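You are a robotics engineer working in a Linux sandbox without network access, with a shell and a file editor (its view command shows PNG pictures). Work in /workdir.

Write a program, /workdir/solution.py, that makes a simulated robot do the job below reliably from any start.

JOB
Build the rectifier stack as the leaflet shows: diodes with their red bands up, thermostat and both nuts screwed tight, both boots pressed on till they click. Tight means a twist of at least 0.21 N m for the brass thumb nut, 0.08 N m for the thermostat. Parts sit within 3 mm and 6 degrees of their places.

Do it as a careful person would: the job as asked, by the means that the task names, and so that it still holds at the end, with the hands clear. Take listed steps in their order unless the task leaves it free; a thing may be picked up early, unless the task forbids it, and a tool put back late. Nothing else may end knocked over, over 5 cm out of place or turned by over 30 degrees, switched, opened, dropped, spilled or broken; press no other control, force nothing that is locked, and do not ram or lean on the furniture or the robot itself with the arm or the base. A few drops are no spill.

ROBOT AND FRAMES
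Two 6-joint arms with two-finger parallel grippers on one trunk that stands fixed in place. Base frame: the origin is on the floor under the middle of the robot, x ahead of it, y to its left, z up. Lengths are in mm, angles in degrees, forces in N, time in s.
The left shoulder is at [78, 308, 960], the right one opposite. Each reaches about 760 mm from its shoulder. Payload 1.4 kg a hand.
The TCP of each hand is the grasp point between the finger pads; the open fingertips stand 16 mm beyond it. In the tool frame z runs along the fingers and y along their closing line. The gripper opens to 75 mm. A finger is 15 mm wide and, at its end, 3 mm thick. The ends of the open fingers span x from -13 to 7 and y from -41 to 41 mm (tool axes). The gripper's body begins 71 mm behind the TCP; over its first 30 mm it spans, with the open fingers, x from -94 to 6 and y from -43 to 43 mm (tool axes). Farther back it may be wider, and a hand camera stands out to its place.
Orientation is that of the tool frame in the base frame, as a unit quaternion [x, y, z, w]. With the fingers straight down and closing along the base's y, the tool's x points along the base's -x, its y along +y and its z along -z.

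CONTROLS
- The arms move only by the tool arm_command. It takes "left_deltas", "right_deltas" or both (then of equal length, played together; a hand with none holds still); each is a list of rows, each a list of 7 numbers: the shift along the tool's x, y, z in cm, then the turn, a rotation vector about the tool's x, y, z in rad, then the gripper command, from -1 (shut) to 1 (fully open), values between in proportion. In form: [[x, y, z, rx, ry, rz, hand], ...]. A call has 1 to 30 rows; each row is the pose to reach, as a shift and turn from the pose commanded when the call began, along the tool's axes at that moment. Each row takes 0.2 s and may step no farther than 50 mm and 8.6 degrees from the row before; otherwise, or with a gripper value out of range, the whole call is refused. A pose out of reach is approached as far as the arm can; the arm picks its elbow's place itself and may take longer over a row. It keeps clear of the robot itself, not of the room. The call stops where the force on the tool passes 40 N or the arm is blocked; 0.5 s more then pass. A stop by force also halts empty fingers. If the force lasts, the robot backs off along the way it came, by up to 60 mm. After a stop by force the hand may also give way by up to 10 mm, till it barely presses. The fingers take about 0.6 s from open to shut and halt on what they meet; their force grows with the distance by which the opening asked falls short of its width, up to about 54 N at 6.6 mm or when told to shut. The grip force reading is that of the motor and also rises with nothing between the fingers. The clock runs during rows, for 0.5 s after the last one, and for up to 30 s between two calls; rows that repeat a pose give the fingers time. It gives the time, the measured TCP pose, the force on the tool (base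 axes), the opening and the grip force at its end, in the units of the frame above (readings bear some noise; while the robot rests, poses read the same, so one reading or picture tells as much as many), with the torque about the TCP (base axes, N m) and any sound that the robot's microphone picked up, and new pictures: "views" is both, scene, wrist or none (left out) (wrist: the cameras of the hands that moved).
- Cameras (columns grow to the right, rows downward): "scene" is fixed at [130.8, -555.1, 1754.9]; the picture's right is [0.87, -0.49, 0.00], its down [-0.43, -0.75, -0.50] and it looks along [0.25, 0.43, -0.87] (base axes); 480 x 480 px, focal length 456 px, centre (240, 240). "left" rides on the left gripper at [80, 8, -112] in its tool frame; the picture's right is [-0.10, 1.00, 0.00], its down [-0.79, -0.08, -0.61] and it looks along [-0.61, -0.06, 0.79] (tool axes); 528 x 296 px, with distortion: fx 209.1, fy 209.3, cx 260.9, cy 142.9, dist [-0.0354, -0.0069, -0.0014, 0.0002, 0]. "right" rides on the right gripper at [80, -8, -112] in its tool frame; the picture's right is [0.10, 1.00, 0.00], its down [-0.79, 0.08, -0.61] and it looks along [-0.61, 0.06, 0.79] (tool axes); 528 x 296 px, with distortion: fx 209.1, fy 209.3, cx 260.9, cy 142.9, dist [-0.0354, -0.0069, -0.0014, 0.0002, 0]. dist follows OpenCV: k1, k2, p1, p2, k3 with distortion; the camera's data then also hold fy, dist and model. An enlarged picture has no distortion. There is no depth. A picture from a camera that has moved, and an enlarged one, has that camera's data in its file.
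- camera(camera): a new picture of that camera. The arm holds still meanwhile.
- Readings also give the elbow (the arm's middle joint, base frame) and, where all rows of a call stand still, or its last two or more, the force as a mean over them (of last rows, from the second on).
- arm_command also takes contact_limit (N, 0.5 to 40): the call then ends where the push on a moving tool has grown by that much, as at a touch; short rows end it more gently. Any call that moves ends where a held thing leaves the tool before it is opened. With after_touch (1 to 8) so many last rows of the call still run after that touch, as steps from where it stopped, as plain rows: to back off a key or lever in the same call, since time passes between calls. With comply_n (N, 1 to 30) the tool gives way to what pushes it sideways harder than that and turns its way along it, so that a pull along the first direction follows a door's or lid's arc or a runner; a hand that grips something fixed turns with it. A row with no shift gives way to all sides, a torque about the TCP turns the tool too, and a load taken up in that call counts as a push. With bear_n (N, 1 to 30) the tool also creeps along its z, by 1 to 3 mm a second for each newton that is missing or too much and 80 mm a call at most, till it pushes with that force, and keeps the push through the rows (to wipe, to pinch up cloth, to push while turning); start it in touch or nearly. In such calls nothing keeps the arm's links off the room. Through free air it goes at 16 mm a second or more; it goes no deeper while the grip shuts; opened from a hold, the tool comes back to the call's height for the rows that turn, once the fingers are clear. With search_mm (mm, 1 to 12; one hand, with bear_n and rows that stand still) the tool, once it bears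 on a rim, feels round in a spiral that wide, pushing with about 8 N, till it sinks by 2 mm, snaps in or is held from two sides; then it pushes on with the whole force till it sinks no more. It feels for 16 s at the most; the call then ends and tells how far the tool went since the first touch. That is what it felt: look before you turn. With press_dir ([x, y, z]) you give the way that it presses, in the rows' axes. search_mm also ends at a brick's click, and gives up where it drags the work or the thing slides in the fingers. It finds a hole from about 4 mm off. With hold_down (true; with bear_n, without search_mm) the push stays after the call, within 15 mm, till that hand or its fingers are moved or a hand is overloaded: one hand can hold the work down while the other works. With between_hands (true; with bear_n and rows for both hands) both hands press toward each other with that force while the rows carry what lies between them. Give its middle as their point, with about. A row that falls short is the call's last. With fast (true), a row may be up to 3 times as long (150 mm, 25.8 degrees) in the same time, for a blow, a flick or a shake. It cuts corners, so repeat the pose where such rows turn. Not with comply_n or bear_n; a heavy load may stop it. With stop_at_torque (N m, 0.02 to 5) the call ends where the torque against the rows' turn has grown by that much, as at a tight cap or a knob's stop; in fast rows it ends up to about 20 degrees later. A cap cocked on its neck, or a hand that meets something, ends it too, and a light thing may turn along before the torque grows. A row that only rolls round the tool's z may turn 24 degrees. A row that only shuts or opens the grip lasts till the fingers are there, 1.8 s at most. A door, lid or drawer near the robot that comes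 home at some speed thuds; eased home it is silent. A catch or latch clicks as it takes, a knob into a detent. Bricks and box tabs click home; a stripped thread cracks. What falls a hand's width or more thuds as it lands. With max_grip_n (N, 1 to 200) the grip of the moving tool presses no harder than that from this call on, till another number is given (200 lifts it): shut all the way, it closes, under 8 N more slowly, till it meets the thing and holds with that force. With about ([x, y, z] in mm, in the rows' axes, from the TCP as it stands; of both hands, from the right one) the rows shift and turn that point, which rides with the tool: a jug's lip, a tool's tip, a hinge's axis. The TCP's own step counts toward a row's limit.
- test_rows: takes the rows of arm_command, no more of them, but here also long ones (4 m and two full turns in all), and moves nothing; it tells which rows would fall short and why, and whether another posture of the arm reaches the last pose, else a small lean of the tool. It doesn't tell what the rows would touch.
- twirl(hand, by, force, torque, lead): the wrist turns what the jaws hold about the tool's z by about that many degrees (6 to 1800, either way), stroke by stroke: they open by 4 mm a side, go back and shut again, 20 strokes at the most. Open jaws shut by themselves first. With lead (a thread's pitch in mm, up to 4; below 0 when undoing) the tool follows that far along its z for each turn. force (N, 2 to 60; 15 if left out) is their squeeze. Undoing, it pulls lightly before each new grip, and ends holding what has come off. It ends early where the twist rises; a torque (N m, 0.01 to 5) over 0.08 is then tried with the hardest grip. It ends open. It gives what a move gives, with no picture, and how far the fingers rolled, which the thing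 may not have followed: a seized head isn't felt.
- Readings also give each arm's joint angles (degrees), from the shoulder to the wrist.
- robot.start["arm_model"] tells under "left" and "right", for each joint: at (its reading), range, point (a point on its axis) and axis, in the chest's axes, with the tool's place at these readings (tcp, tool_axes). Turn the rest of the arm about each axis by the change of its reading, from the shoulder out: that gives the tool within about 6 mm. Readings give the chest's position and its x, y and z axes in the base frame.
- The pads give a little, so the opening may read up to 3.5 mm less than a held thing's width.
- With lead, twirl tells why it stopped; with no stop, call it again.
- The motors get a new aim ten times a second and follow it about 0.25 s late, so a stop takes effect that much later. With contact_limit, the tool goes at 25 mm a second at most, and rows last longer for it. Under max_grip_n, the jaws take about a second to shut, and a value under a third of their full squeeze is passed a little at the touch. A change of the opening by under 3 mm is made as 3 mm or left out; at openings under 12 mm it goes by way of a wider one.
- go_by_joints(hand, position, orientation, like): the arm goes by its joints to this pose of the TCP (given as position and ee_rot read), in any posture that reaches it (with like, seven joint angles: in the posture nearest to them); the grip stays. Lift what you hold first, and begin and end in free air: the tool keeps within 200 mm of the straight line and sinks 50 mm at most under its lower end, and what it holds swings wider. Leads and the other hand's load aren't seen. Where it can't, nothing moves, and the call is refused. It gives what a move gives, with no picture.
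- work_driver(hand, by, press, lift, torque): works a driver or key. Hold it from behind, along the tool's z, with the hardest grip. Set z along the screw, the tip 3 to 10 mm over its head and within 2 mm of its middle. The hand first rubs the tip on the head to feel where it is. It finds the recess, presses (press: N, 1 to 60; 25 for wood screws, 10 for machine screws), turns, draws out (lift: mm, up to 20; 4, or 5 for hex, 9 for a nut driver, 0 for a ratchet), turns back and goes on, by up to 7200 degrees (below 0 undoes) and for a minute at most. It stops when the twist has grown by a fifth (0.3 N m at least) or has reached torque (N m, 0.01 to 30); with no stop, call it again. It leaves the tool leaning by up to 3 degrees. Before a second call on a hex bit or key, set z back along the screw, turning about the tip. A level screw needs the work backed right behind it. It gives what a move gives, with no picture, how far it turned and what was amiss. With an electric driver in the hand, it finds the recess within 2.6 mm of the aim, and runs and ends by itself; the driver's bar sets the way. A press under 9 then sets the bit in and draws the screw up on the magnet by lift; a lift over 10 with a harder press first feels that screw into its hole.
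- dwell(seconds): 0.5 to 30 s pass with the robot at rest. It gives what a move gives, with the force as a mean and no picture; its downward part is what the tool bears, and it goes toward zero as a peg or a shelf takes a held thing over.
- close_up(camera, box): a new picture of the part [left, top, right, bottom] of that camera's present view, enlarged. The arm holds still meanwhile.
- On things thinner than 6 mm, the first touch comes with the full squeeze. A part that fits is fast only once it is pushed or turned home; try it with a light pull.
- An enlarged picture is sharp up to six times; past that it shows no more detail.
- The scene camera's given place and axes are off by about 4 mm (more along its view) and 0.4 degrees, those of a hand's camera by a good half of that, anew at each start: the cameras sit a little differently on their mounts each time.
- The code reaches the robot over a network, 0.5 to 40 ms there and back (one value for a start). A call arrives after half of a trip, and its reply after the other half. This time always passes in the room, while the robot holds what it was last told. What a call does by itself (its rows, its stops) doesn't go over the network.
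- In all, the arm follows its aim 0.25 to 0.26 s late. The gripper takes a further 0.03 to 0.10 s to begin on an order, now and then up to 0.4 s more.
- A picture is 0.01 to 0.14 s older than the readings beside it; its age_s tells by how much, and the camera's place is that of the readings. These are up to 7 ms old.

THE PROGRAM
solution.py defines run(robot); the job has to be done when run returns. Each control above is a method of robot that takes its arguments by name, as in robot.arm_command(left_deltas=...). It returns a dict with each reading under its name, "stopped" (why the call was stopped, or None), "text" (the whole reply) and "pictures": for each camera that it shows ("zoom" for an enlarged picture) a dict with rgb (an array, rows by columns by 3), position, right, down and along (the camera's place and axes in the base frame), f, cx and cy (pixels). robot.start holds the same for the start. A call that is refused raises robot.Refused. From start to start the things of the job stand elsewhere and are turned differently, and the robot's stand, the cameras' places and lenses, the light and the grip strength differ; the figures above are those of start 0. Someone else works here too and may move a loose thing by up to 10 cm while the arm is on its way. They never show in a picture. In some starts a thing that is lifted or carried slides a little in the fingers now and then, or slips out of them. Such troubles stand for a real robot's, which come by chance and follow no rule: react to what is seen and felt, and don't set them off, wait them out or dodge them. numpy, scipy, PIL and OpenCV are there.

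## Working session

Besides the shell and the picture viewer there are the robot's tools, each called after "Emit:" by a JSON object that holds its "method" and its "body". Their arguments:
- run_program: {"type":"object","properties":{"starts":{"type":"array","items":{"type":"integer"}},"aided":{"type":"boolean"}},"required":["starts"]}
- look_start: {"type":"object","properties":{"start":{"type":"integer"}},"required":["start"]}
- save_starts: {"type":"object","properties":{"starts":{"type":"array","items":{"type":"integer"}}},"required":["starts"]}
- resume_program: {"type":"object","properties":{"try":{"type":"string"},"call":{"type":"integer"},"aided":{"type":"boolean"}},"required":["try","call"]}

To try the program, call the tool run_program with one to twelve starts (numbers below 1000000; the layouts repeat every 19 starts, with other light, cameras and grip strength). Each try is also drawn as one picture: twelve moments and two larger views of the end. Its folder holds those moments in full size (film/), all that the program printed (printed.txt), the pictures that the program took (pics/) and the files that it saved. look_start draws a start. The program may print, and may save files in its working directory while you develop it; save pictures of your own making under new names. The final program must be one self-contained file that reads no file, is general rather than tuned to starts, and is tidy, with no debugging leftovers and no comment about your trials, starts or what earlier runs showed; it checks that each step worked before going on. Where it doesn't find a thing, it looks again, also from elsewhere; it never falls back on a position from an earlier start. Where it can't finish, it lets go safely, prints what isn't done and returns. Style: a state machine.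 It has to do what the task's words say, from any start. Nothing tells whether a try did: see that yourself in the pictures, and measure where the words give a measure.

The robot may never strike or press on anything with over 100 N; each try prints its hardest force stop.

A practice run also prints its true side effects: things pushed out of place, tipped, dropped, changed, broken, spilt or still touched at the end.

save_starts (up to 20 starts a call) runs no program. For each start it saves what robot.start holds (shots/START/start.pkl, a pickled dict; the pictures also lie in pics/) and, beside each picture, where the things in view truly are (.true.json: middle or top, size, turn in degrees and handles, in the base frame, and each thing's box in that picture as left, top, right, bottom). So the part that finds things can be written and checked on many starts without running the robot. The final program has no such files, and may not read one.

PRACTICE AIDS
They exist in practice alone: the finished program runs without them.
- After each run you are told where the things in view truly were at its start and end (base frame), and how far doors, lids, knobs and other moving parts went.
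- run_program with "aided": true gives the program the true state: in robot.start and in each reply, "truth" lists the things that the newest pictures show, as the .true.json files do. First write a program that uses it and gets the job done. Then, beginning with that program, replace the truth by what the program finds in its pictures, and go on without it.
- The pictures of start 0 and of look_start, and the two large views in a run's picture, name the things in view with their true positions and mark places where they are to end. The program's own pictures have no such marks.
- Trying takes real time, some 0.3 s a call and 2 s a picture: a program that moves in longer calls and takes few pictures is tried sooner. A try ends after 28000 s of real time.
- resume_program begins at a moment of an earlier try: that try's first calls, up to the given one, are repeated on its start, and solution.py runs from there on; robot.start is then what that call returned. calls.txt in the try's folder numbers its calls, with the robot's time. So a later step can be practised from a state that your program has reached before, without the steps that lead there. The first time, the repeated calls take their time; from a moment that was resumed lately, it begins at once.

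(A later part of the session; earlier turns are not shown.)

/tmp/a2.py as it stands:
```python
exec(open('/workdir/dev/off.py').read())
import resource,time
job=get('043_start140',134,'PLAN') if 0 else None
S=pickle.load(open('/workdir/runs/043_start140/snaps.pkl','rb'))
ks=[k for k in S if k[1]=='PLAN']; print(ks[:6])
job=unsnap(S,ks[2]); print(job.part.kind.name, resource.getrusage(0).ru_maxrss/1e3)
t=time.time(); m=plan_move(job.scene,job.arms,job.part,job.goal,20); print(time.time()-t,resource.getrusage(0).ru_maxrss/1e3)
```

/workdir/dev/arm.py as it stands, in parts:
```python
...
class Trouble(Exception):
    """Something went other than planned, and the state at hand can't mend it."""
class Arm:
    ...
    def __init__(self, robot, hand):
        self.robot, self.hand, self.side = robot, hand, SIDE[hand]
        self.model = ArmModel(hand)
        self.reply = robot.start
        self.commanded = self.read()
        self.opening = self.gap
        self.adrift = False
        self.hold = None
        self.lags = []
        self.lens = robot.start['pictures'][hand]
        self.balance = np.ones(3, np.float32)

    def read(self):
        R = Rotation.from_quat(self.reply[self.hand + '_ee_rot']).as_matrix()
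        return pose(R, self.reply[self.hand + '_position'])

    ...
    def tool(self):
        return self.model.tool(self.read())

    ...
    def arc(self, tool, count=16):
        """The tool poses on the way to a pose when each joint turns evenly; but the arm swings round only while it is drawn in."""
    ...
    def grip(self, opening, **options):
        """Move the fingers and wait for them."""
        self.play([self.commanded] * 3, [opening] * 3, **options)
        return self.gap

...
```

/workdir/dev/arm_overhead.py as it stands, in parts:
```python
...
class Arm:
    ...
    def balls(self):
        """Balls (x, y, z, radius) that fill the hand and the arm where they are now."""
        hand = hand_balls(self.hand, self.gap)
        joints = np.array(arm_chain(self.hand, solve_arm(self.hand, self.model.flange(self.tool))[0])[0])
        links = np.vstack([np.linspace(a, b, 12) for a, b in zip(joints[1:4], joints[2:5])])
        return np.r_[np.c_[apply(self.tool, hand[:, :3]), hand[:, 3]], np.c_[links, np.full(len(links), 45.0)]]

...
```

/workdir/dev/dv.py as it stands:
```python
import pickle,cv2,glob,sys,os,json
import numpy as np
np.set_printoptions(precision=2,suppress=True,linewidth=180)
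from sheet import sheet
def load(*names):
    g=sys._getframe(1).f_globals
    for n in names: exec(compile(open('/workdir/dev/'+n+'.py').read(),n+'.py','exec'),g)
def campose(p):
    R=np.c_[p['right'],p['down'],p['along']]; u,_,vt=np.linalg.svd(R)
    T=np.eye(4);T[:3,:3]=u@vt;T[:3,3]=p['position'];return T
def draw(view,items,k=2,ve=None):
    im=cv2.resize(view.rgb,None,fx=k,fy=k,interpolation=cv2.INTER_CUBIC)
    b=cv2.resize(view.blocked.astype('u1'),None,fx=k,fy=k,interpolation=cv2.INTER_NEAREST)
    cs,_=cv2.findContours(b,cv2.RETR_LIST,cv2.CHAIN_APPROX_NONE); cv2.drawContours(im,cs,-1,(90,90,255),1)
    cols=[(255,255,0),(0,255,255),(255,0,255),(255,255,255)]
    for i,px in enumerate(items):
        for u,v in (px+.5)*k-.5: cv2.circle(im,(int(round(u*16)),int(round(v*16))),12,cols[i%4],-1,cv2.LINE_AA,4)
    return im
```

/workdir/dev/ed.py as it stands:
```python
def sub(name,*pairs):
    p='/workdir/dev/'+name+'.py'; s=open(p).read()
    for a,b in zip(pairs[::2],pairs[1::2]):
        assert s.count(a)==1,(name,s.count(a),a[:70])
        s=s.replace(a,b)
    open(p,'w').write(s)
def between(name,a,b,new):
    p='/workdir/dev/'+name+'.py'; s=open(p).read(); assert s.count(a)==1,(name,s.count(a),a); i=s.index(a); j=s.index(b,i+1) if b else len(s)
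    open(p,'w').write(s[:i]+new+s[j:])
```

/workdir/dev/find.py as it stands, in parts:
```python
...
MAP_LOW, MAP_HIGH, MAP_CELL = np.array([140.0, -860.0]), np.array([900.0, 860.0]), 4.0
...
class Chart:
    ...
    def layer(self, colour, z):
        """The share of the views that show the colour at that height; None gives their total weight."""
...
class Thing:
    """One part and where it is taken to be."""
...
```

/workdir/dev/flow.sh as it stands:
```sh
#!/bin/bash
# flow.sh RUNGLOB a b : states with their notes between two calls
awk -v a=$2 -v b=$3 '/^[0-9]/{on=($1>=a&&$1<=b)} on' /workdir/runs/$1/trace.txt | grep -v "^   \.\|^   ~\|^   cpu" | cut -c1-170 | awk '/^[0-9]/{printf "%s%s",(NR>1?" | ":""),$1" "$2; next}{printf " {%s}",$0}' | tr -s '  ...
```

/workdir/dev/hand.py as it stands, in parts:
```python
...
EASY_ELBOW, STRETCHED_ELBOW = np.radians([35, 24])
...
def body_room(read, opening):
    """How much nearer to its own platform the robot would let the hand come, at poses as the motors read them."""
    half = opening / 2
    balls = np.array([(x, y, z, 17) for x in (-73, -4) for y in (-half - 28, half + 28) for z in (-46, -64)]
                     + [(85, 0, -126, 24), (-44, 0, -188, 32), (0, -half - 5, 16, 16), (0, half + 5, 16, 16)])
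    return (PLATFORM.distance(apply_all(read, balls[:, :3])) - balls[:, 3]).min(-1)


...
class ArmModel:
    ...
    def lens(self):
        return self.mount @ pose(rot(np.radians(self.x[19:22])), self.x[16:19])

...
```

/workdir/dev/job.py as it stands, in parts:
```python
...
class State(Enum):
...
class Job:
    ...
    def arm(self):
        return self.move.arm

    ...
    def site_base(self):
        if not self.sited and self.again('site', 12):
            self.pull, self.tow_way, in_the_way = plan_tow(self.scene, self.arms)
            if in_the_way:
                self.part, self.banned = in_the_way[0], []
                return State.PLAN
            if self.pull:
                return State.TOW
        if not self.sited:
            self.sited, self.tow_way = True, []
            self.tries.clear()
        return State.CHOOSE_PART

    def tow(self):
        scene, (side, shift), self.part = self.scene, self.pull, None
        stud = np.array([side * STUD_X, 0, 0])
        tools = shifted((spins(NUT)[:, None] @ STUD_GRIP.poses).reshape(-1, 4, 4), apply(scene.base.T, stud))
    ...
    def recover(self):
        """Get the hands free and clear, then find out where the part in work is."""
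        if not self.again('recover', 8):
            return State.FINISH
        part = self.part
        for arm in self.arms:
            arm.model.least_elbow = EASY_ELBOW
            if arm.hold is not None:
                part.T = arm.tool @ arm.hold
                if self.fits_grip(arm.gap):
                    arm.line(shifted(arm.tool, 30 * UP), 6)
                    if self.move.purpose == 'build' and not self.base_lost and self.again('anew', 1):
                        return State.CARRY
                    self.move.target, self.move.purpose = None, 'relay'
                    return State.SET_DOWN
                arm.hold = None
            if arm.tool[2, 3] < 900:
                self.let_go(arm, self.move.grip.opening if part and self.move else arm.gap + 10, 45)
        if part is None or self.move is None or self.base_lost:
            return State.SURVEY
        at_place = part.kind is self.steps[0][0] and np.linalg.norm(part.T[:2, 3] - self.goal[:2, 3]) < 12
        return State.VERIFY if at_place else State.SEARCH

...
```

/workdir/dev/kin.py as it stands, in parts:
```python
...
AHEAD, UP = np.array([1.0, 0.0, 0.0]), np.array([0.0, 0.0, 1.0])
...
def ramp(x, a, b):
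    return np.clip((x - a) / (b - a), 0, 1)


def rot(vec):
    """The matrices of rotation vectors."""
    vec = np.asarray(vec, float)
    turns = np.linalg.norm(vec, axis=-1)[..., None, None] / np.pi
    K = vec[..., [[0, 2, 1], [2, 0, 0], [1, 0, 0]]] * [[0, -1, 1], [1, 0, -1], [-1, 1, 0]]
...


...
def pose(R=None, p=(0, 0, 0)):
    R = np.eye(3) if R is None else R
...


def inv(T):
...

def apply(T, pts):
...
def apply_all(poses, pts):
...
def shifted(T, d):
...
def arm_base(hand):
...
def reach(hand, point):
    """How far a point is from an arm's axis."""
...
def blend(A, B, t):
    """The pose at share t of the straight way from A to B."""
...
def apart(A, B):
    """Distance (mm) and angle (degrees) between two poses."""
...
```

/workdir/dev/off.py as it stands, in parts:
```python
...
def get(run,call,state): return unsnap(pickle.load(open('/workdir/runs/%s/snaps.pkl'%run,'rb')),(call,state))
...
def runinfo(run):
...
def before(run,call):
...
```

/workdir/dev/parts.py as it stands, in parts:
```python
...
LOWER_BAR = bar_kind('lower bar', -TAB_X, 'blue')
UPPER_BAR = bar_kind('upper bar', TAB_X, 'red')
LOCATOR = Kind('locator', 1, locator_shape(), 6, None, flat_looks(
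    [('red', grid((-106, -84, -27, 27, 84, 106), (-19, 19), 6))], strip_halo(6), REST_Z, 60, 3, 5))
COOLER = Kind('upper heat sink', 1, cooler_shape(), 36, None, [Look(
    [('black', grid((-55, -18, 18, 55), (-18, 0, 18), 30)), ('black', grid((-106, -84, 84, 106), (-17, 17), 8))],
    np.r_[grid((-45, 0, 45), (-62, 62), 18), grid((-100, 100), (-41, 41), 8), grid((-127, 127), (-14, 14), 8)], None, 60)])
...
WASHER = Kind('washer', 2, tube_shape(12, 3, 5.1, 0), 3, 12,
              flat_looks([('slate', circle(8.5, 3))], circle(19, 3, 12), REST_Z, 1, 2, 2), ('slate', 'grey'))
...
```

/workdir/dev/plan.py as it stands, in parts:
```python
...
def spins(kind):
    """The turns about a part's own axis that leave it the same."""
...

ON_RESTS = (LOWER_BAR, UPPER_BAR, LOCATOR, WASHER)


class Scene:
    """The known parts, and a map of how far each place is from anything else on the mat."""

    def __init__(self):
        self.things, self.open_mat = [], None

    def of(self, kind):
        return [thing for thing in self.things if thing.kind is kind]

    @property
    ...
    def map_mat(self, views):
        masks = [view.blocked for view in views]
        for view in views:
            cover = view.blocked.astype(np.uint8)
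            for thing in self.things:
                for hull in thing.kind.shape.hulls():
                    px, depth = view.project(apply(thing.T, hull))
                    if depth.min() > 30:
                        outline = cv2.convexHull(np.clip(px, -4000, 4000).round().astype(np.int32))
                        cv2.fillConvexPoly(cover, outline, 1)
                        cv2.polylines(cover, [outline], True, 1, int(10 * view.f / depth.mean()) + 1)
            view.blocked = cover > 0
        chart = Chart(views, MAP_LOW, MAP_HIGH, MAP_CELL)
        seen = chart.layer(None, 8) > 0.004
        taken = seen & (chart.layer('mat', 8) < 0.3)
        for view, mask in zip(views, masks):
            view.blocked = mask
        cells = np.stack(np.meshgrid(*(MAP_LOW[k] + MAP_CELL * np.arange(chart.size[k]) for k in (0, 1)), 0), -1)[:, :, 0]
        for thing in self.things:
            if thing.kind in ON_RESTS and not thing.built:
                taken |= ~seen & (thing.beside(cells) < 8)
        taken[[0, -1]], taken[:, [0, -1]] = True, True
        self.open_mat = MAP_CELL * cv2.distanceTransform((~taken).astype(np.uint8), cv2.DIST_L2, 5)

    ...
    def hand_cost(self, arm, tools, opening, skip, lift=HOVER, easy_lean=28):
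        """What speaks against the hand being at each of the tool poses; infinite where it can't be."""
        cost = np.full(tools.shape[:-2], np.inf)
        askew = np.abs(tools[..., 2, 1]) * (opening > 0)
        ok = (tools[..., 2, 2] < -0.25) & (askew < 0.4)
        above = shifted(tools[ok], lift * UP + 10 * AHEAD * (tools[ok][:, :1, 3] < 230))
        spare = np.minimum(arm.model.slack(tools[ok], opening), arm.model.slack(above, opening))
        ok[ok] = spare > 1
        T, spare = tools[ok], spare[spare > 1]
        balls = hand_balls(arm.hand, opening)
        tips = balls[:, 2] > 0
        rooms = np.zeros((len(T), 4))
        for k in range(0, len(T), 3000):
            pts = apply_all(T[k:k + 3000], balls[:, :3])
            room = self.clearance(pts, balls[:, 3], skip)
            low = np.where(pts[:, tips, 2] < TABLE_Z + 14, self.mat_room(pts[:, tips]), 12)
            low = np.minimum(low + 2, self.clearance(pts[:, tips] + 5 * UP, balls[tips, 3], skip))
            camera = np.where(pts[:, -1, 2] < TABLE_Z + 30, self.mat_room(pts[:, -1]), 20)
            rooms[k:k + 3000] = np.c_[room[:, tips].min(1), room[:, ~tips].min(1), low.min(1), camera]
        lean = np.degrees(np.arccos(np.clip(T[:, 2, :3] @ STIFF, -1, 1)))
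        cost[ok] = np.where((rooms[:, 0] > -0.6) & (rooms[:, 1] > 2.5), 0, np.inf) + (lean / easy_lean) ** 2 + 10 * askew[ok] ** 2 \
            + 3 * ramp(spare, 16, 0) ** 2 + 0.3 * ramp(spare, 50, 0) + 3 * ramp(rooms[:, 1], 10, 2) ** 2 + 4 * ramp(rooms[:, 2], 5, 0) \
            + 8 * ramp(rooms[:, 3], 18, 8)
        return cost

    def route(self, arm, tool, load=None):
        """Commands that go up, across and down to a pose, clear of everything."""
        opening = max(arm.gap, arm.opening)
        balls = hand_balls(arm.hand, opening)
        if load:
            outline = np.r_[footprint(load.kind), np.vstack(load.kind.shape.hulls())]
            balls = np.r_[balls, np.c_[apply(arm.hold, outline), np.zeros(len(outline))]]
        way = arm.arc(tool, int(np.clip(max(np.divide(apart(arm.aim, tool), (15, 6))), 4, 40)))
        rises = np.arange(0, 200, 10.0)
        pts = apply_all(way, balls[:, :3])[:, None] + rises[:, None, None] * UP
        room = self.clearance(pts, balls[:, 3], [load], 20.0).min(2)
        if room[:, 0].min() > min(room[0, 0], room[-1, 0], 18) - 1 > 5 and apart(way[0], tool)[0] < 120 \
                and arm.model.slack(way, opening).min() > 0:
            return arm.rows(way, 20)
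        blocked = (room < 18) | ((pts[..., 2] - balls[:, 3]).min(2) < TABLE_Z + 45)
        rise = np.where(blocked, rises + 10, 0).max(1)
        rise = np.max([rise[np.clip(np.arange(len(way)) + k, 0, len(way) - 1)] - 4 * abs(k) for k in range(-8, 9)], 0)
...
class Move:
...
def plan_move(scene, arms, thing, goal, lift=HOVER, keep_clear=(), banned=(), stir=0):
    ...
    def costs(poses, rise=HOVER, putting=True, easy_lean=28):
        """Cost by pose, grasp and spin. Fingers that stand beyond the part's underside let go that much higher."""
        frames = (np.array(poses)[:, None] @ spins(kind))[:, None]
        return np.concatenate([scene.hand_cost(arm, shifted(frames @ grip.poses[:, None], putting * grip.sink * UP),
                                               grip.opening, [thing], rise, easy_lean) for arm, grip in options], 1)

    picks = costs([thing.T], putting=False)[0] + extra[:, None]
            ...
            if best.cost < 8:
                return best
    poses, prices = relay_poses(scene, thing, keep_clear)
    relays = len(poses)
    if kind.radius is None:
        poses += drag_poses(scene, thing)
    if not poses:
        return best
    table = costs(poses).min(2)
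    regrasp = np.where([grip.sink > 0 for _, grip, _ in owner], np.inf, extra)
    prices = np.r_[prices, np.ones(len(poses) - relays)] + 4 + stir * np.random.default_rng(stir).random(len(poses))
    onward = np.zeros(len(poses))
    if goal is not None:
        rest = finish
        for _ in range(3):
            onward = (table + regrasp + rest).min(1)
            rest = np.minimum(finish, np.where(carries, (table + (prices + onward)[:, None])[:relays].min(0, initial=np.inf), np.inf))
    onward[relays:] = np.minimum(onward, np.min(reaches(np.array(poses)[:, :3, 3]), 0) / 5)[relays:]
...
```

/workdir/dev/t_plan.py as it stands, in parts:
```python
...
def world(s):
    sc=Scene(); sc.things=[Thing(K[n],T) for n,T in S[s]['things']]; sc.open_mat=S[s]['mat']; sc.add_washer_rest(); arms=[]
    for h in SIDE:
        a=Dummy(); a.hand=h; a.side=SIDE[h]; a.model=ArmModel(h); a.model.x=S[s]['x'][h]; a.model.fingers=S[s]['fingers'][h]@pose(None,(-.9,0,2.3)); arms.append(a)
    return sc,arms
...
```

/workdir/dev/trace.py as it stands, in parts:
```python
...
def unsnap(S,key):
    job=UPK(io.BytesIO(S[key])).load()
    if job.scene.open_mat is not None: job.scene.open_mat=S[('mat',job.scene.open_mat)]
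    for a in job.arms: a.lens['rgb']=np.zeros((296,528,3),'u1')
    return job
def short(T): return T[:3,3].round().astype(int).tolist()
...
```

View /workdir/runs/043_start151/film.png

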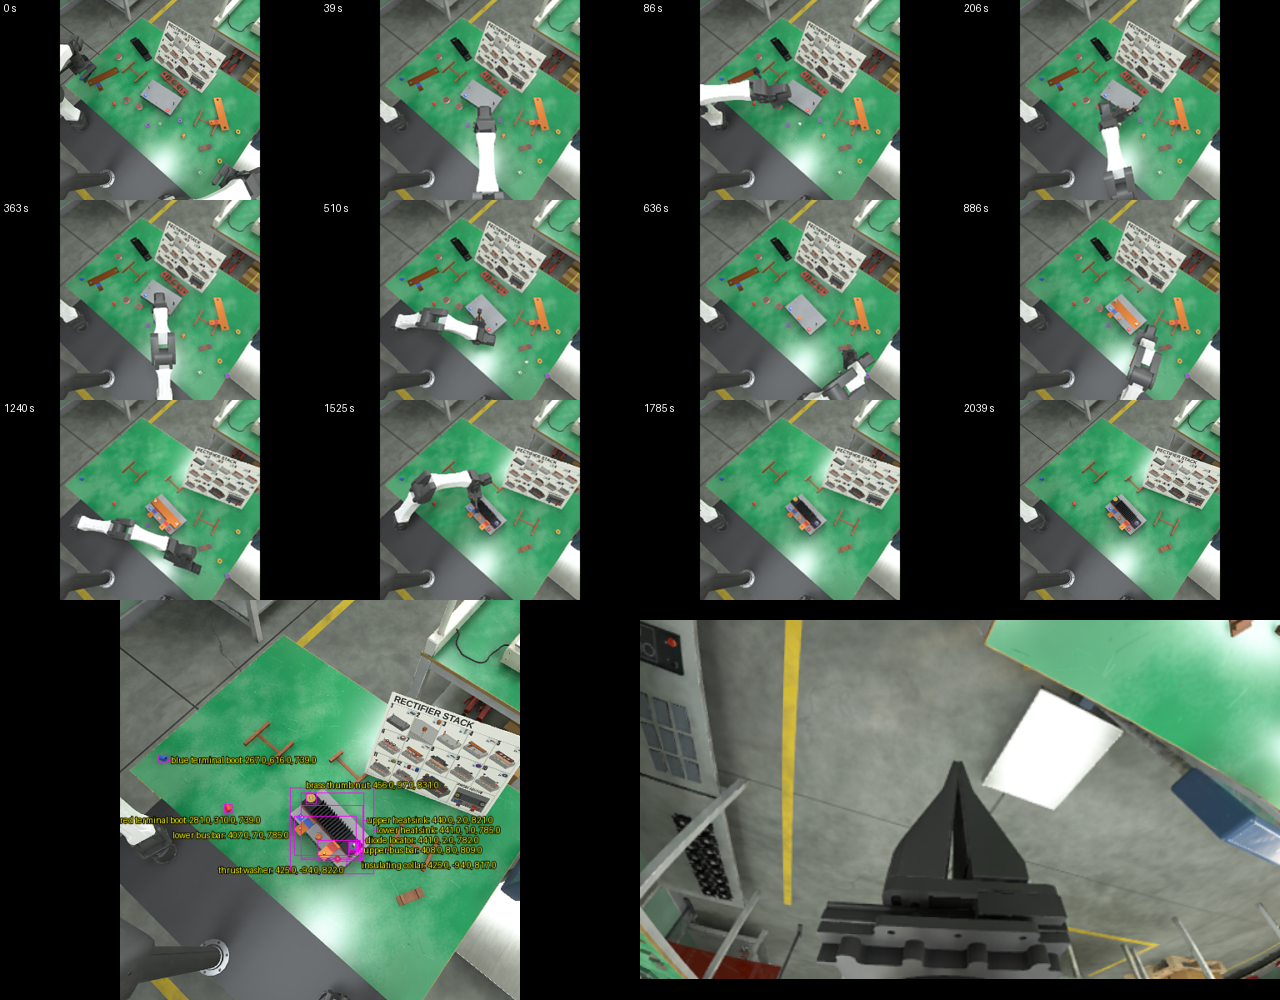

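```bash
cd /workdir/dev; awk '$2>870 && $2<1250' ../runs/043_start151/calls.txt | sed -n '1p;$p'; ./flow.sh '043*151' 300 525 | cut -c1-2500; grep -n "F \[" ../runs/043_start151/trace.txt | awk '{for(i=1;i<=NF;i++) if($i=="F"){x=substr($(i+1),2)+0;y=$(i+2)+0; if (x*x+y*y>100) print}}' | cut -c1-150 | head -20; ls ../runs/043_start151/film
```

```text
326 874.8 s arm_command
491 1245.4 s close_up
302 LOWER | 307 VERIFY {CHECK 0.89 188 [0.38 -0.85 0.15] 0.15 0.35 } | 309 CHOOSE_PART | 309 PLAN {move relay left lean 35 w 11 cost 12.8 from [652 101 743] r 625 to [330 -210 730]} | 309 INSPECT | 311 GRASP | 316 CARRY | 317 SET_DOWN | 325 PLAN {move build right lean 14 w 54 cost 2.0 from [330 -209 731] r 284 to [439 2 779]} | 325 INSPECT | 330 GRASP | 335 CARRY | 337 ALIGN | 339 INSERT | 343 ALIGN | 345 INSERT | 349 LOWER | 354 VERIFY {CHECK 0.92 196 [-1.1 0.79 0.69] 0.65 0.14 } | 356 CHOOSE_PART | 356 PLAN {move build left lean 10 w 42 cost 0.11 from [375 172 729] r 340 to [440 1 779]} | 356 INSPECT | 360 PLAN {move build left lean 11 w 42 cost 0.11 from [368 159 729] r 338 to [440 1 779]} | 360 INSPECT | 361 GRASP | 365 CARRY | 367 ALIGN | 369 INSERT | 371 LOWER | 374 VERIFY {CHECK 0.73 145 [-0.47 -0.29 -0.59] -0.46 0.79 } | 376 CHOOSE_PART | 376 PLAN {move build left lean 9 w 42 cost 0.12 from [352 267 729] r 293 to [447 54 779]} | 376 INSPECT | 378 GRASP | 382 CARRY | 384 ALIGN | 386 INSERT | 388 LOWER | 391 VERIFY {CHECK 0.66 144 [-0.48 -0.81 -0.42] -0.65 1.2 } | 393 CHOOSE_PART | 393 PLAN {move build left lean 20 w 42 cost 0.70 from [561 547 729] r 558 to [432 -50 779]} | 393 INSPECT | 395 GRASP | 399 CARRY | 402 ALIGN | 404 INSERT | 406 LOWER | 409 VERIFY {CHECK 0.73 146 [-1.8 0.52 -0.19] -0.41 1.1 } | 411 CHOOSE_PART | 411 PLAN {move build right lean 46 w 50 cost 9.4 from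 [679 -263 739] r 620 to [438 0 799]} | 411 INSPECT | 415 GRASP | 419 CARRY | 421 ALIGN | 424 ALIGN | 426 INSERT | 430 ALIGN | 432 INSERT | 437 ALIGN | 439 INSERT | 443 ALIGN | 445 INSERT | 450 ALIGN | 452 INSERT | 456 LOWER | 459 VERIFY {CHECK 0.84 203 [-1.1 -0.32 0.61] 0.02 0.24 } | 461 CHOOSE_PART | 461 PLAN {move drag left lean 39 w 8.2 cost 17.3 from [719 472 730] r 681 to [650 432 730]} | 461 INSPECT | 465 GRASP | 468 DRAG | 471 SEARCH {at [657 436 731] 0.69} | 476 PLAN {move relay left lean 36 w 57 cost 9.0 from [657 436 731] r 612 to [280 -260 730]} | 476 INSPECT | 478 GRASP | 482 CARRY | 483 SET_DOWN | 491 PLAN {move build right lean 15 w 54 cost 0.41 from [278 -252 731] r 223 to [439 2 803]} | 491 INSPECT | 496 GRASP | 500 CARRY | 502 ALIGN | 504 INSERT | 508 ALIGN | 510 INSERT | 514 LOWER | 517 VERIFY {CHECK 0.86 629 [-1.2 -0.56 0.47] -0.08 0.07 } | 519 CHOOSE_PART | 519 PLAN {move build left lean 9 w 28 cost 0.30 from [319 45 730] r 363 to [454 98 813]} | 519 INSPECT | 524 GRASP
00_0s.png
01_39s.png
02_86s.png
03_206s.png
04_363s.png
05_510s.png
06_636s.png
07_886s.png
08_1240s.png
09_1525s.png
10_1785s.png
11_2039s.png
```

```bash
cd /workdir/dev; cat > /tmp/a4.py <<'E'
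exec(open('/workdir/dev/off.py').read())
ims=[]
for run,call in (('043_start151',679),('043_start140',714),('043_start141',206),('043_start135',152),('042_start146',199),('042_start138',157),('042_start158',230)):
    job=before(run,call); m=job.scene.open_mat
    im=cv2.cvtColor(np.clip(m*4+60*(m>0),0,255).astype('u1'),cv2.COLOR_GRAY2BGR)
    f=lambda p:tuple(int(v) for v in (np.array(p[:2])-MAP_LOW)/MAP_CELL)
    cv2.rectangle(im,f((230,-560)),f((640,560)),(0,0,255),1)
    ims.append(im[::-1])
cv2.imwrite('/tmp/a.png',np.hstack(ims))
E
python3 /tmp/a4.py
```

```text
(no output)
```

View /tmp/a.png

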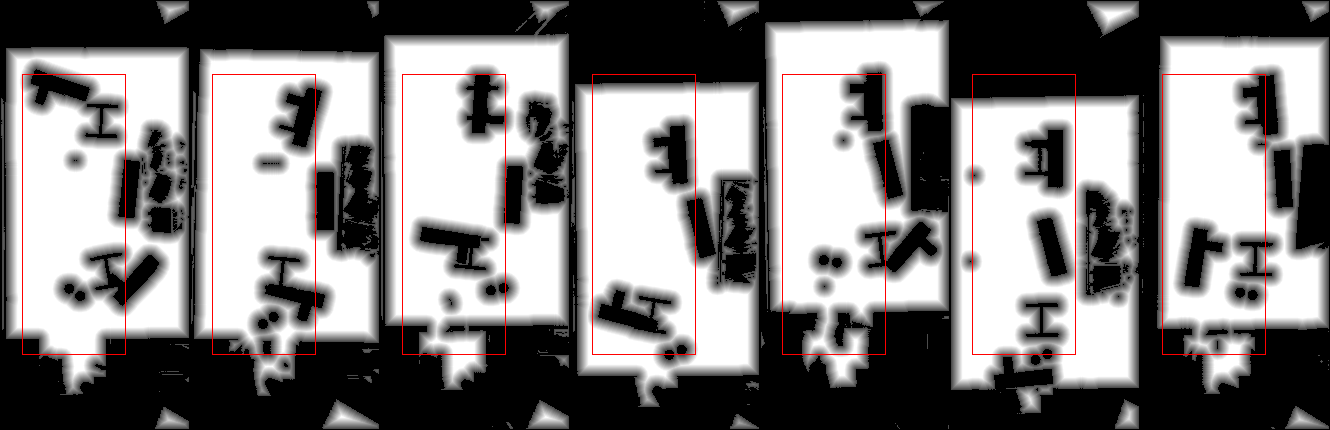

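```bash
cd /workdir/runs/043_start151; python3 ../../dev/sheet.py 3 0.9 film/00_0s.png film/07_886s.png film/08_1240s.png; cp /tmp/a.png /tmp/b.png; python3 - <<'E'
exec(open('/workdir/dev/off.py').read())
P,L,S=runinfo('043_start151')
np.set_printoptions(precision=0,suppress=True,linewidth=150)
for n,name,k,r in L:
    if 326<=n<=492 and name=='arm_command':
        h='left' if 'left_deltas' in k else 'right'
        p=np.array(r[h+'_position'])
        if p[0]>560 or 'heard' in r['text']: print(n,h,len(k[h+'_deltas']),p,np.array(r[h+'_force']),[l for l in r['text'].split('\n') if 'heard' in l])
E
```

```text
396 left 7 [560. 548. 760.] [0. 0. 1.] []
397 left 2 [560. 548. 753.] [-4. -2.  0.] []
414 right 24 [ 665. -284.  794.] [-7.  1.  1.] []
416 right 7 [ 666. -288.  760.] [-2.  1.  1.] []
417 right 2 [ 666. -288.  754.] [ 4. -1.  0.] []
418 right 3 [ 666. -287.  752.] [ 4. -0. -0.] []
419 right 7 [ 659. -290.  772.] [-9.  1. -4.] []
464 left 23 [685. 370. 792.] [-6. -0.  1.] []
466 left 7 [687. 370. 758.] [-2. -0.  0.] []
467 left 2 [687. 369. 752.] [-4.  0.  2.] []
468 left 3 [689. 368. 754.] [4. 1. 2.] []
469 left 17 [621. 333. 755.] [6. 2. 0.] []
470 left 3 [620. 333. 754.] [ 2.  1. -2.] []
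471 left 7 [616. 331. 790.] [ 2.  1. -2.] []
477 left 17 [654. 434. 806.] [ 9.  1. -1.] []
479 left 7 [654. 435. 770.] [-4. -1.  1.] []
480 left 2 [654. 435. 765.] [ 1. -0.  1.] []
481 left 3 [655. 434. 765.] [4. 0. 2.] []
482 left 7 [646. 431. 784.] [ 2.  0. -7.] []
```

View /tmp/b.png

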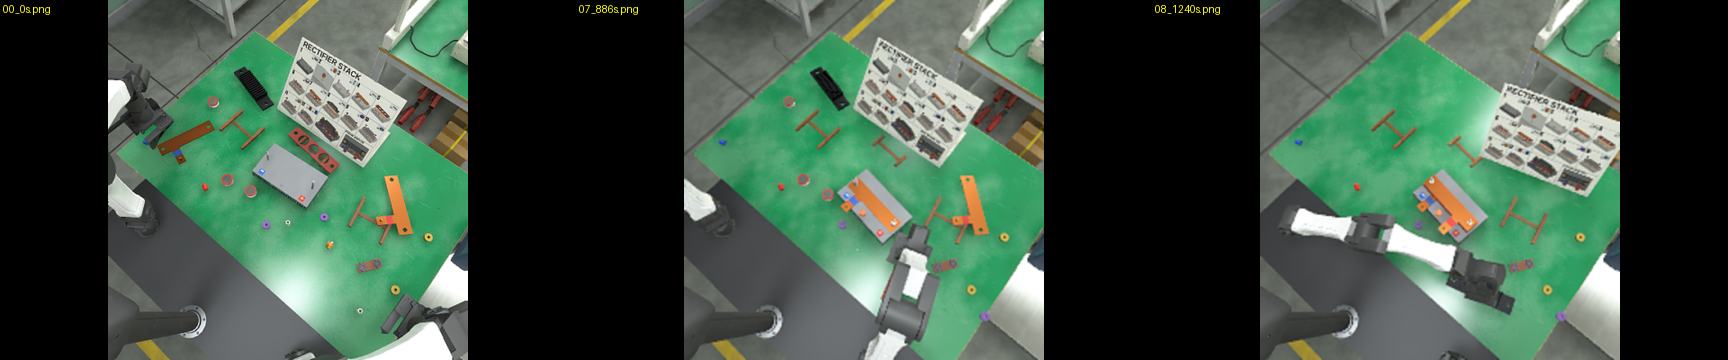

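```bash
cd /workdir/dev; cat > moved.py <<'E'
# moved.py GLOB... : first and last scene frame blended (red/cyan), to see what else moved -> /tmp/a.png
import sys,glob,cv2,numpy as np
ims=[]
for g in sys.argv[1:]:
  for d in sorted(glob.glob('/workdir/runs/'+g)):
    fs=sorted(glob.glob(d+'/film/*.png'))
    if len(fs)<12: continue
    a,b=[cv2.resize(cv2.imread(f),(320,320),interpolation=cv2.INTER_AREA) for f in (fs[0],fs[-1])]
    ga,gb=[im.min(2) for im in (a,b)]
    im=np.dstack([gb,gb,ga]); cv2.putText(im,d.split('/')[-1],(3,14),0,.5,(0,255,255)); ims.append(im)
while len(ims)%5: ims.append(ims[0]*0)
cv2.imwrite('/tmp/a.png',np.vstack([np.hstack(ims[k:k+5]) for k in range(0,len(ims),5)]))
E
python3 moved.py '039*' '040*' '041*' '042*' '043*'; cat > /tmp/a5.py <<'E'
exec(open('/workdir/dev/off.py').read())
np.set_printoptions(precision=0,suppress=True,linewidth=150)
run='043_start151'
P,L,S=runinfo(run)
job=get(run,483,'SET_DOWN'); arm=job.arm
for n,name,k,r in L:
    if n in (484,485) and name=='arm_command':
        for row in np.array(k['left_deltas']):
            T=arm.commanded@pose(rot(row[3:6]),row[:3]*10); t=arm.model.tool(T)
            c=Thing(COOLER,t@arm.hold).corners; far=c[c[:,0].argmax()]
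            print(n,t[:3,3],'far corner',far,'cam',apply(t,(83,8,-116)))
        arm.commanded=T
E
python3 /tmp/a5.py | awk 'NR%2' | head -14
```

```text
484 [653. 433. 803.] far corner [717. 537. 769.] cam [596. 310. 848.]
484 [653. 430. 819.] far corner [722. 530. 784.] cam [591. 310. 865.]
484 [653. 414. 819.] far corner [739. 499. 788.] cam [571. 311. 872.]
484 [653. 399. 829.] far corner [755. 461. 794.] cam [551. 318. 887.]
484 [653. 385. 828.] far corner [766. 422. 793.] cam [535. 330. 886.]
484 [654. 376. 842.] far corner [772. 394. 808.] cam [527. 340. 899.]
484 [656. 347. 864.] far corner [775. 355. 830.] cam [527. 322. 919.]
484 [657. 300. 867.] far corner [777. 295. 834.] cam [526. 288. 923.]
484 [656. 253. 871.] far corner [775. 236. 838.] cam [524. 254. 925.]
484 [650. 206. 874.] far corner [767. 178. 842.] cam [519. 221. 928.]
484 [640. 160. 877.] far corner [759. 174. 844.] cam [511. 188. 931.]
484 [628. 114. 880.] far corner [747. 117. 848.] cam [502. 155. 933.]
484 [612.  70. 883.] far corner [731.  60. 851.] cam [490. 124. 935.]
484 [591.  28. 886.] far corner [709.   6. 855.] cam [475.  93. 938.]
```

View /tmp/a.png

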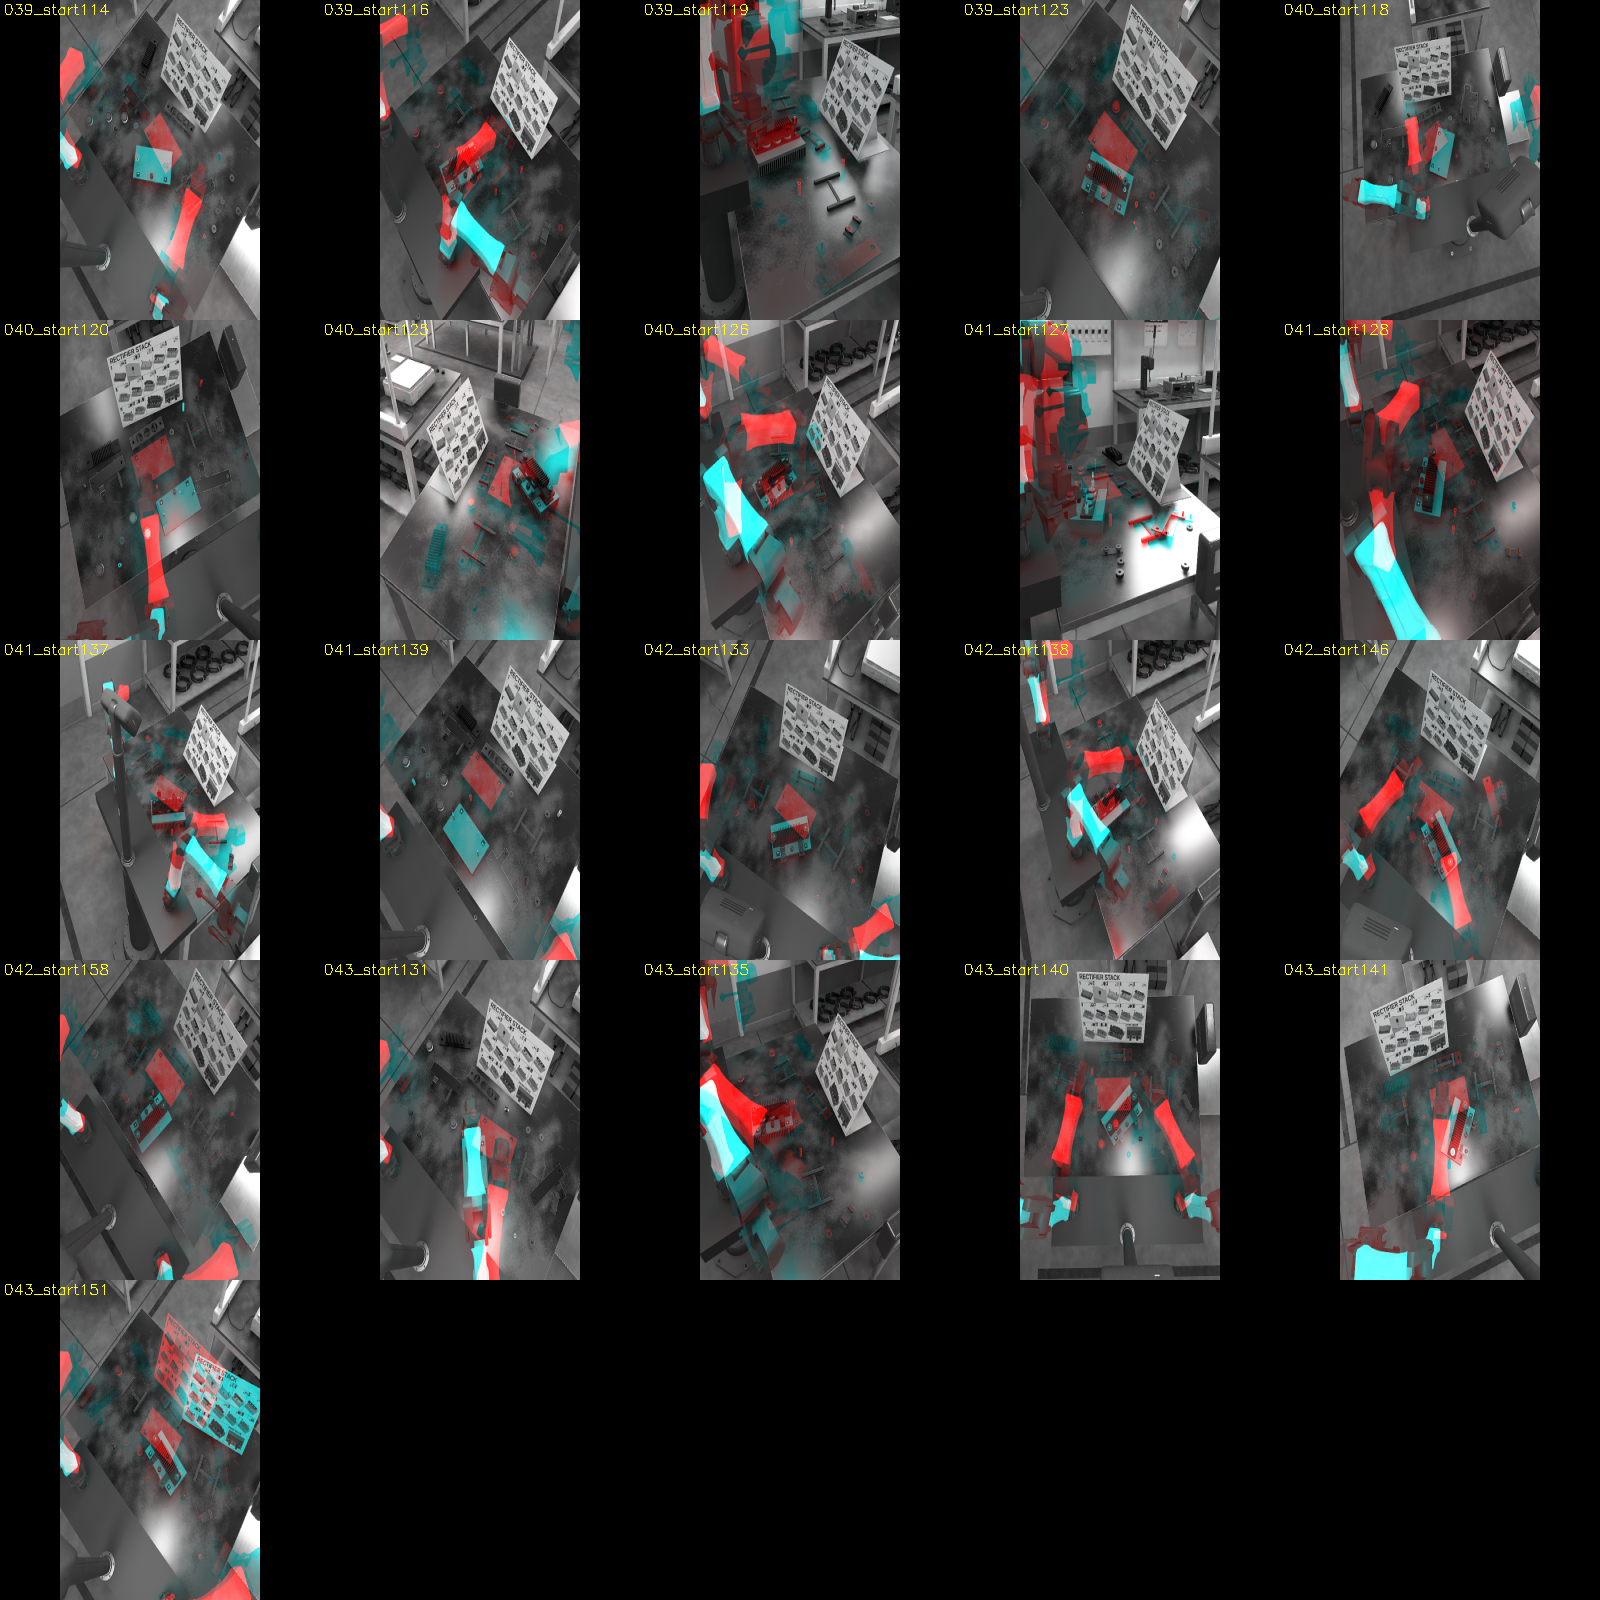

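```bash
cd /workdir/dev; cat t_body3.py; cat > t_body4.py <<'E'
exec(open('/workdir/dev/off.py').read())
np.set_printoptions(precision=0,suppress=True,linewidth=170)
import re
ev=[]; ok=[]
for d in sorted(glob.glob('/workdir/runs/0[34]*')):
    if not os.path.exists(d+'/log.pkl'): continue
    try: L=pickle.load(open(d+'/log.pkl','rb'))
    except Exception: continue
    for e in L:
        if len(e)!=4 or e[1]!='arm_command': continue
        n,name,k,r=e; h='left' if 'left_deltas' in k else 'right'
        T=pose(Rotation.from_quat(r[h+'_ee_rot']).as_matrix(),r[h+'_position']); m=re.findall(r"row (\d+): the arm would meet the robot's body; short by ([\d.]+)",r['text'])
        if m and int(m[-1][0])==len(k[h+'_deltas']): ev.append((d[-12:],n,h,T,r[h+'_finger_gap'],float(m[-1][1])))
        elif not m and body_room(T[None],r[h+'_finger_gap'])[0]<45: ok.append((d[-12:],n,h,T,r[h+'_finger_gap']))
pickle.dump((ev,ok),open('/workdir/dev/body2.pkl','wb'))
print(len(ev),len(ok))
for d,n,h,T,g,s in ev:
    c=inv(T); xs=np.array([(160,y,865) for y in range(-445,445,3)]); loc=apply(c,xs); k=np.linalg.norm(loc-(-44,0,-100),axis=1).argmin()
    print(d,n,h[0],T[:3,3],'gap %.0f short %.0f room %.0f'%(g,s,body_room(T[None],g)[0]),'edge in tool',loc[k])
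E
python3 t_body4.py | tail -50
```

```text
from dv import *
load('kin','fit','parts','hand','arm','find','plan')
from scipy.optimize import least_squares
B,free=pickle.load(open('body.pkl','rb')); free=np.array(free)
def dist(x,T):
    box=Shape().block(-400,160,-445,445,795,865)
    body=[(a,s*x[3],z) for a in (x[4],x[5]) for s in(-1,1) for z in (x[6],x[7])]
    d=[box.distance(apply_all(T,body)).min(1)-x[8], box.distance(apply_all(T,[(x[9],8,x[10])]))[:,0]-x[11], box.distance(apply_all(T,[(-44,0,x[12])]))[:,0]-x[13],
       box.distance(apply_all(T,[(0,s*30,16) for s in(-1,1)])).min(1)-x[14]]
    return np.array(d)
best=None
for zb in (765,):
    r=least_squares(lambda x:dist(x,B).min(0),[457,zb,888,50,-90,5,-60,-100,35,83,-116,45,-170,70,30],loss='soft_l1',f_scale=1.5)
    e=dist(r.x,B); print(r.x.round(),int(r.cost),np.percentile(e.min(0),[0,2,10,25,50,75,90,98,100]).round(),np.bincount(e.argmin(0)),np.sort(dist(r.x,free).min(0))[:4])
8 783
042_start138 452 r [ 249. -170.  862.] gap 27 short 1 room 2 edge in tool [ 61.  15. -65.]
043_start140 762 r [293.  35. 851.] gap 18 short 14 room 16 edge in tool [-92.   5. -97.]
043_start140 779 r [294.  36. 849.] gap 18 short 11 room 17 edge in tool [ -91.    7. -100.]
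043_start140 796 r [294.  37. 851.] gap 18 short 12 room 16 edge in tool [-92.   4. -98.]
043_start140 813 r [295.  36. 849.] gap 18 short 12 room 17 edge in tool [-92.   6. -99.]
043_start140 830 r [293.  37. 851.] gap 18 short 13 room 16 edge in tool [-92.   4. -98.]
043_start140 847 r [293.  36. 854.] gap 18 short 17 room 15 edge in tool [-92.   7. -97.]
043_start140 864 r [295.  34. 849.] gap 18 short 11 room 17 edge in tool [ -92.    5. -100.]
```

```bash
cd /workdir/dev; cat > /tmp/e.py <<'E'
exec(open('/workdir/dev/ed.py').read())
sub('hand',"""                     + [(85, 0, -126, 24), (-44, 0, -188, 32),""","""                     + [(-78, y, -88, 17) for y in (-26, 26)]
                     + [(85, 0, -126, 24), (-44, 0, -188, 32),""")
sub('arm',"""        self.lags = []
        self.lens""","""        self.lags, self.shunned = [], []
        self.lens""")
sub('plan',"""        taken = seen & (chart.layer('mat', 8) < 0.3)
""","""        taken = seen & (chart.layer('mat', 8) < 0.3) | ~outline_of_largest(chart.layer('green', 0) > 0.35)
""",
"""class Scene:
""","""def outline_of_largest(mask):
    \"\"\"The convex cover of a mask's largest broad patch.\"\"\"
    broad = cv2.morphologyEx(mask.astype(np.uint8), cv2.MORPH_OPEN, np.ones((9, 9)))
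    patches = cv2.findContours(broad, cv2.RETR_EXTERNAL, cv2.CHAIN_APPROX_SIMPLE)[0]
    if not patches:
        raise Trouble('the table was not made out')
    return cv2.fillConvexPoly(np.zeros_like(broad), cv2.convexHull(max(patches, key=cv2.contourArea)), 1) > 0


class Scene:
""",
"""            + 8 * ramp(rooms[:, 3], 18, 8)
        return cost
""","""            + 8 * ramp(rooms[:, 3], 18, 8)
        for other in arm.shunned:
            cost[ok] += 5 * np.exp(-((T - other)[:, :2, 3] ** 2).sum(1) / 1600 - ((T - other)[:, :3, :3] ** 2).sum((1, 2)) / 0.4)
        return cost
""",
"""        way = arm.arc(tool, int(np.clip(max(np.divide(apart(arm.aim, tool), (15, 6))), 4, 40)))
""","""        way = drawn_in(arm, arm.arc(tool, int(np.clip(max(np.divide(apart(arm.aim, tool), (15, 6))), 4, 40))), balls)
""",
"""def outline_of_largest(mask):""","""def drawn_in(arm, way, balls):
    \"\"\"The same way, but with the hand's and its load's balls kept near while the arm swings round: tall things stand farther out.\"\"\"
    outer = (reach(arm.hand, apply_all(way, balls[:, :3])) + balls[:, 3]).max(1)
    outward = (way[:, :3, 3] - arm_base(arm.hand)) * (1, 1, 0) / reach(arm.hand, way[:, :3, 3])[:, None]
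    limit = max(FREE_REACH, *outer[[0, -1]]) if np.linalg.norm(outward[-1] - outward[0]) < 0.12 else FREE_REACH
    inner = [way[0], *shifted(way, -np.maximum(outer - limit, 0)[:, None] * outward), way[-1]]
    return np.array([blend(A, B, t) for A, B in zip(inner, inner[1:]) for t in np.arange(0, apart(A, B)[0], 25) / max(apart(A, B)[0], 1)]
                    + inner[-1:])


def outline_of_largest(mask):""",
"""ON_RESTS = (LOWER_BAR, UPPER_BAR, LOCATOR, WASHER)
""","""ON_RESTS = (LOWER_BAR, UPPER_BAR, LOCATOR, WASHER)
FREE_REACH = 590.0
""",
"""        frames = (np.array(poses)[:, None] @ spins(kind))[:, None]
        return np.concatenate([scene.hand_cost(arm, shifted(frames @ grip.poses[:, None], putting * grip.sink * UP),
                                               grip.opening, [thing], rise, easy_lean) for arm, grip in options], 1)
""","""        frames = (np.array(poses)[:, None] @ spins(kind))[:, None]
        return np.concatenate([scene.hand_cost(arm, shifted(frames @ grip.poses[:, None], putting * grip.sink * UP),
                                               grip.opening, [thing], rise, easy_lean) for arm, grip in options], 1)
""",
"""    table = costs(poses).min(2)
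""","""    table = np.vstack([costs(poses[k:k + 12]).min(2) for k in range(0, len(poses), 12)])
""")
sub('job',"""        part = self.part
        for arm in self.arms:
            arm.model.least_elbow = EASY_ELBOW
""","""        part = self.part
        if self.move:
            self.arm.shunned.append(self.arm.tool)
        for arm in self.arms:
            arm.model.least_elbow = EASY_ELBOW
""",
"""        self.tries.clear()
        self.part = None
        return State.CHOOSE_PART
""","""        self.tries.clear()
        self.part = None
        for arm in self.arms:
            arm.shunned = []
        return State.CHOOSE_PART
""")
sub('trace',"""    for a in job.arms: a.lens['rgb']=np.zeros((296,528,3),'u1')
""","""    for a in job.arms: a.lens['rgb']=np.zeros((296,528,3),'u1'); a.shunned=getattr(a,'shunned',[])
""")
E
python3 /tmp/e.py; sed -i 's/a.hand=h; /a.hand=h; a.shunned=[]; /' t_plan.py; cat t_map.py data.py mkstate.py; python3 /tmp/a2.py; python3 - <<'E'
exec(open('/workdir/dev/off.py').read())
ev,ok=pickle.load(open('/workdir/dev/body2.pkl','rb'))
print([round(float(body_room(e[3][None],e[4])[0]),1) for e in ev]); print(np.sort([body_room(e[3][None],e[4])[0] for e in ok])[:12].round(1))
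B,free=pickle.load(open('/workdir/dev/body.pkl','rb')); print(np.percentile(body_room(B,60),[0,5,25,50,75,95,100]).round(1))
E
```

```text
from data import *
load('kin','fit','parts','hand','arm','find')
ims=[]
for s in map(int,sys.argv[1:]):
    arms,base,V=views(globals(),getlog(s)); balance(globals(),arms,base,V)
    V=[v for v in V if v.tag in('near','far')]
    ch=Chart(V,(100,-860),(950,860),1.1)
    best=np.zeros(ch.size[::-1],'f4'); im=np.zeros(ch.size[::-1]+(3,),'u1')
    for v,w in zip(V,ch.weights):
        ww=w*ch.warp(v,(~v.blocked).astype('f4'),8); c=np.stack([ch.warp(v,np.ascontiguousarray(v.rgb[...,k]),8) for k in range(3)],-1)
        m=ww>best; im[m]=c[m]; best[m]=ww[m]
    ims.append(np.ascontiguousarray(im.transpose(1,0,2)[::-1,::-1]))
sheet(ims,1)
from dv import *
def runs(): return {int(p.split('start')[-1]):p for p in sorted(glob.glob('/workdir/runs/0[01][019]_start*')) if p.split('/')[-1][:3] in('009','010','011')}
def getlog(s): return pickle.load(open(runs()[s]+'/log.pkl','rb'))
def truths(L):
    T=[]
    for e in L:
        if e[0]=='note': continue
        for t in e[2].get('truth',[]) or []:
            if not any(u['name']==t['name'] and np.linalg.norm(np.subtract(u['centre'],t['centre']))<6 for u in T): T.append(t)
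    return T
class Dummy: pass
def views(g,L,tags=None,grow=4):
    r=Dummy(); r.start=L[0][2]; arms={h:g['Arm'](r,h) for h in g['SIDE']}
    note=[e for e in L if e[0]=='note'][-1][2]
    for h in arms: arms[h].model.x=note[0][h]
    out=[]
    for e in L[1:]:
        if e[0]=='arm_command':
            for a in arms.values(): a.reply=e[2]
        if e[0]=='close_up' and (tags is None or e[3] in tags):
            a=arms[e[1]['camera']]; v=a.view_of(e[2]['pictures']['zoom'],grow); v.tag=e[3]; v.gap=a.gap; out.append(v)
    return arms,note[1],out
def balance(g,arms,base,V):
    for a in arms.values():
        c=[]
        for v in V:
            P=g['apply'](base,g['grid']((-60,-20,20,60),(-25,15,55),45))
            if v.arm is a: c+=list(v.sample(v.project(P)[0])[v.shows(P)])
        c=np.array(c); c=c[c.max(1)<240]; c=np.median(c/c.mean(1,keepdims=True),0); a.balance=(1/c).astype('f4')
NAMES={'lower bus bar':'lower bar','upper bus bar':'upper bar','diode locator':'locator','disc diode':'diode','stud sleeve':'sleeve','insulating collar':'collar','thrust washer':'washer','blue terminal boot':'blue boot','red terminal boot':'red boot','brass thumb nut':'nut'}
from data import *
load('kin','fit','parts','hand','arm','find')
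CL=pickle.load(open('worlds.pkl','rb')); out={}
for s in range(19):
    L=getlog(s); arms,base,V=views(globals(),L); balance(globals(),arms,base,V); F={}
    for h,a in arms.items():
        vs=[v for v in V if v.tag=='finger' and v.arm is a]
        for v in vs: v.T=camera_mount(h); v.blocked[:]=False
        f=locate(vs,{v:finger_shape(v.gap) for v in vs},np.eye(4),[3,3,3,.2,.2,.2],np.array([6,0,10.]),reach=24)
        F[h]=inv(camera_mount(h))@f.T
    out[s]=dict(x={h:a.model.x for h,a in arms.items()},fingers=F,balance={h:a.balance for h,a in arms.items()},things=CL[s][3],
        lens={h:{k:v for k,v in L[0][2]['pictures'][h].items()} for h in arms},calls=len([e for e in L[1:] if e[0]!='note']),run=runs()[s].split('/')[-1])
    print(s,out[s]['run'],out[s]['calls'],end='; ')
pickle.dump(out,open('states.pkl','wb'))
[(94, 'PLAN'), (109, 'PLAN'), (134, 'PLAN'), (148, 'PLAN'), (199, 'PLAN'), (224, 'PLAN')]
thermostat 89.204
8.855599403381348 145.324
[1.6, -2.5, -1.4, -2.1, -1.1, -2.4, -2.8, -0.8]
[3.6 4.4 4.5 4.7 6.  6.8 6.9 7.  7.8 8.3 9.6 9.7]
[-25.8 -12.5  -5.8  -3.8  -1.7   6.5  65.3]
```

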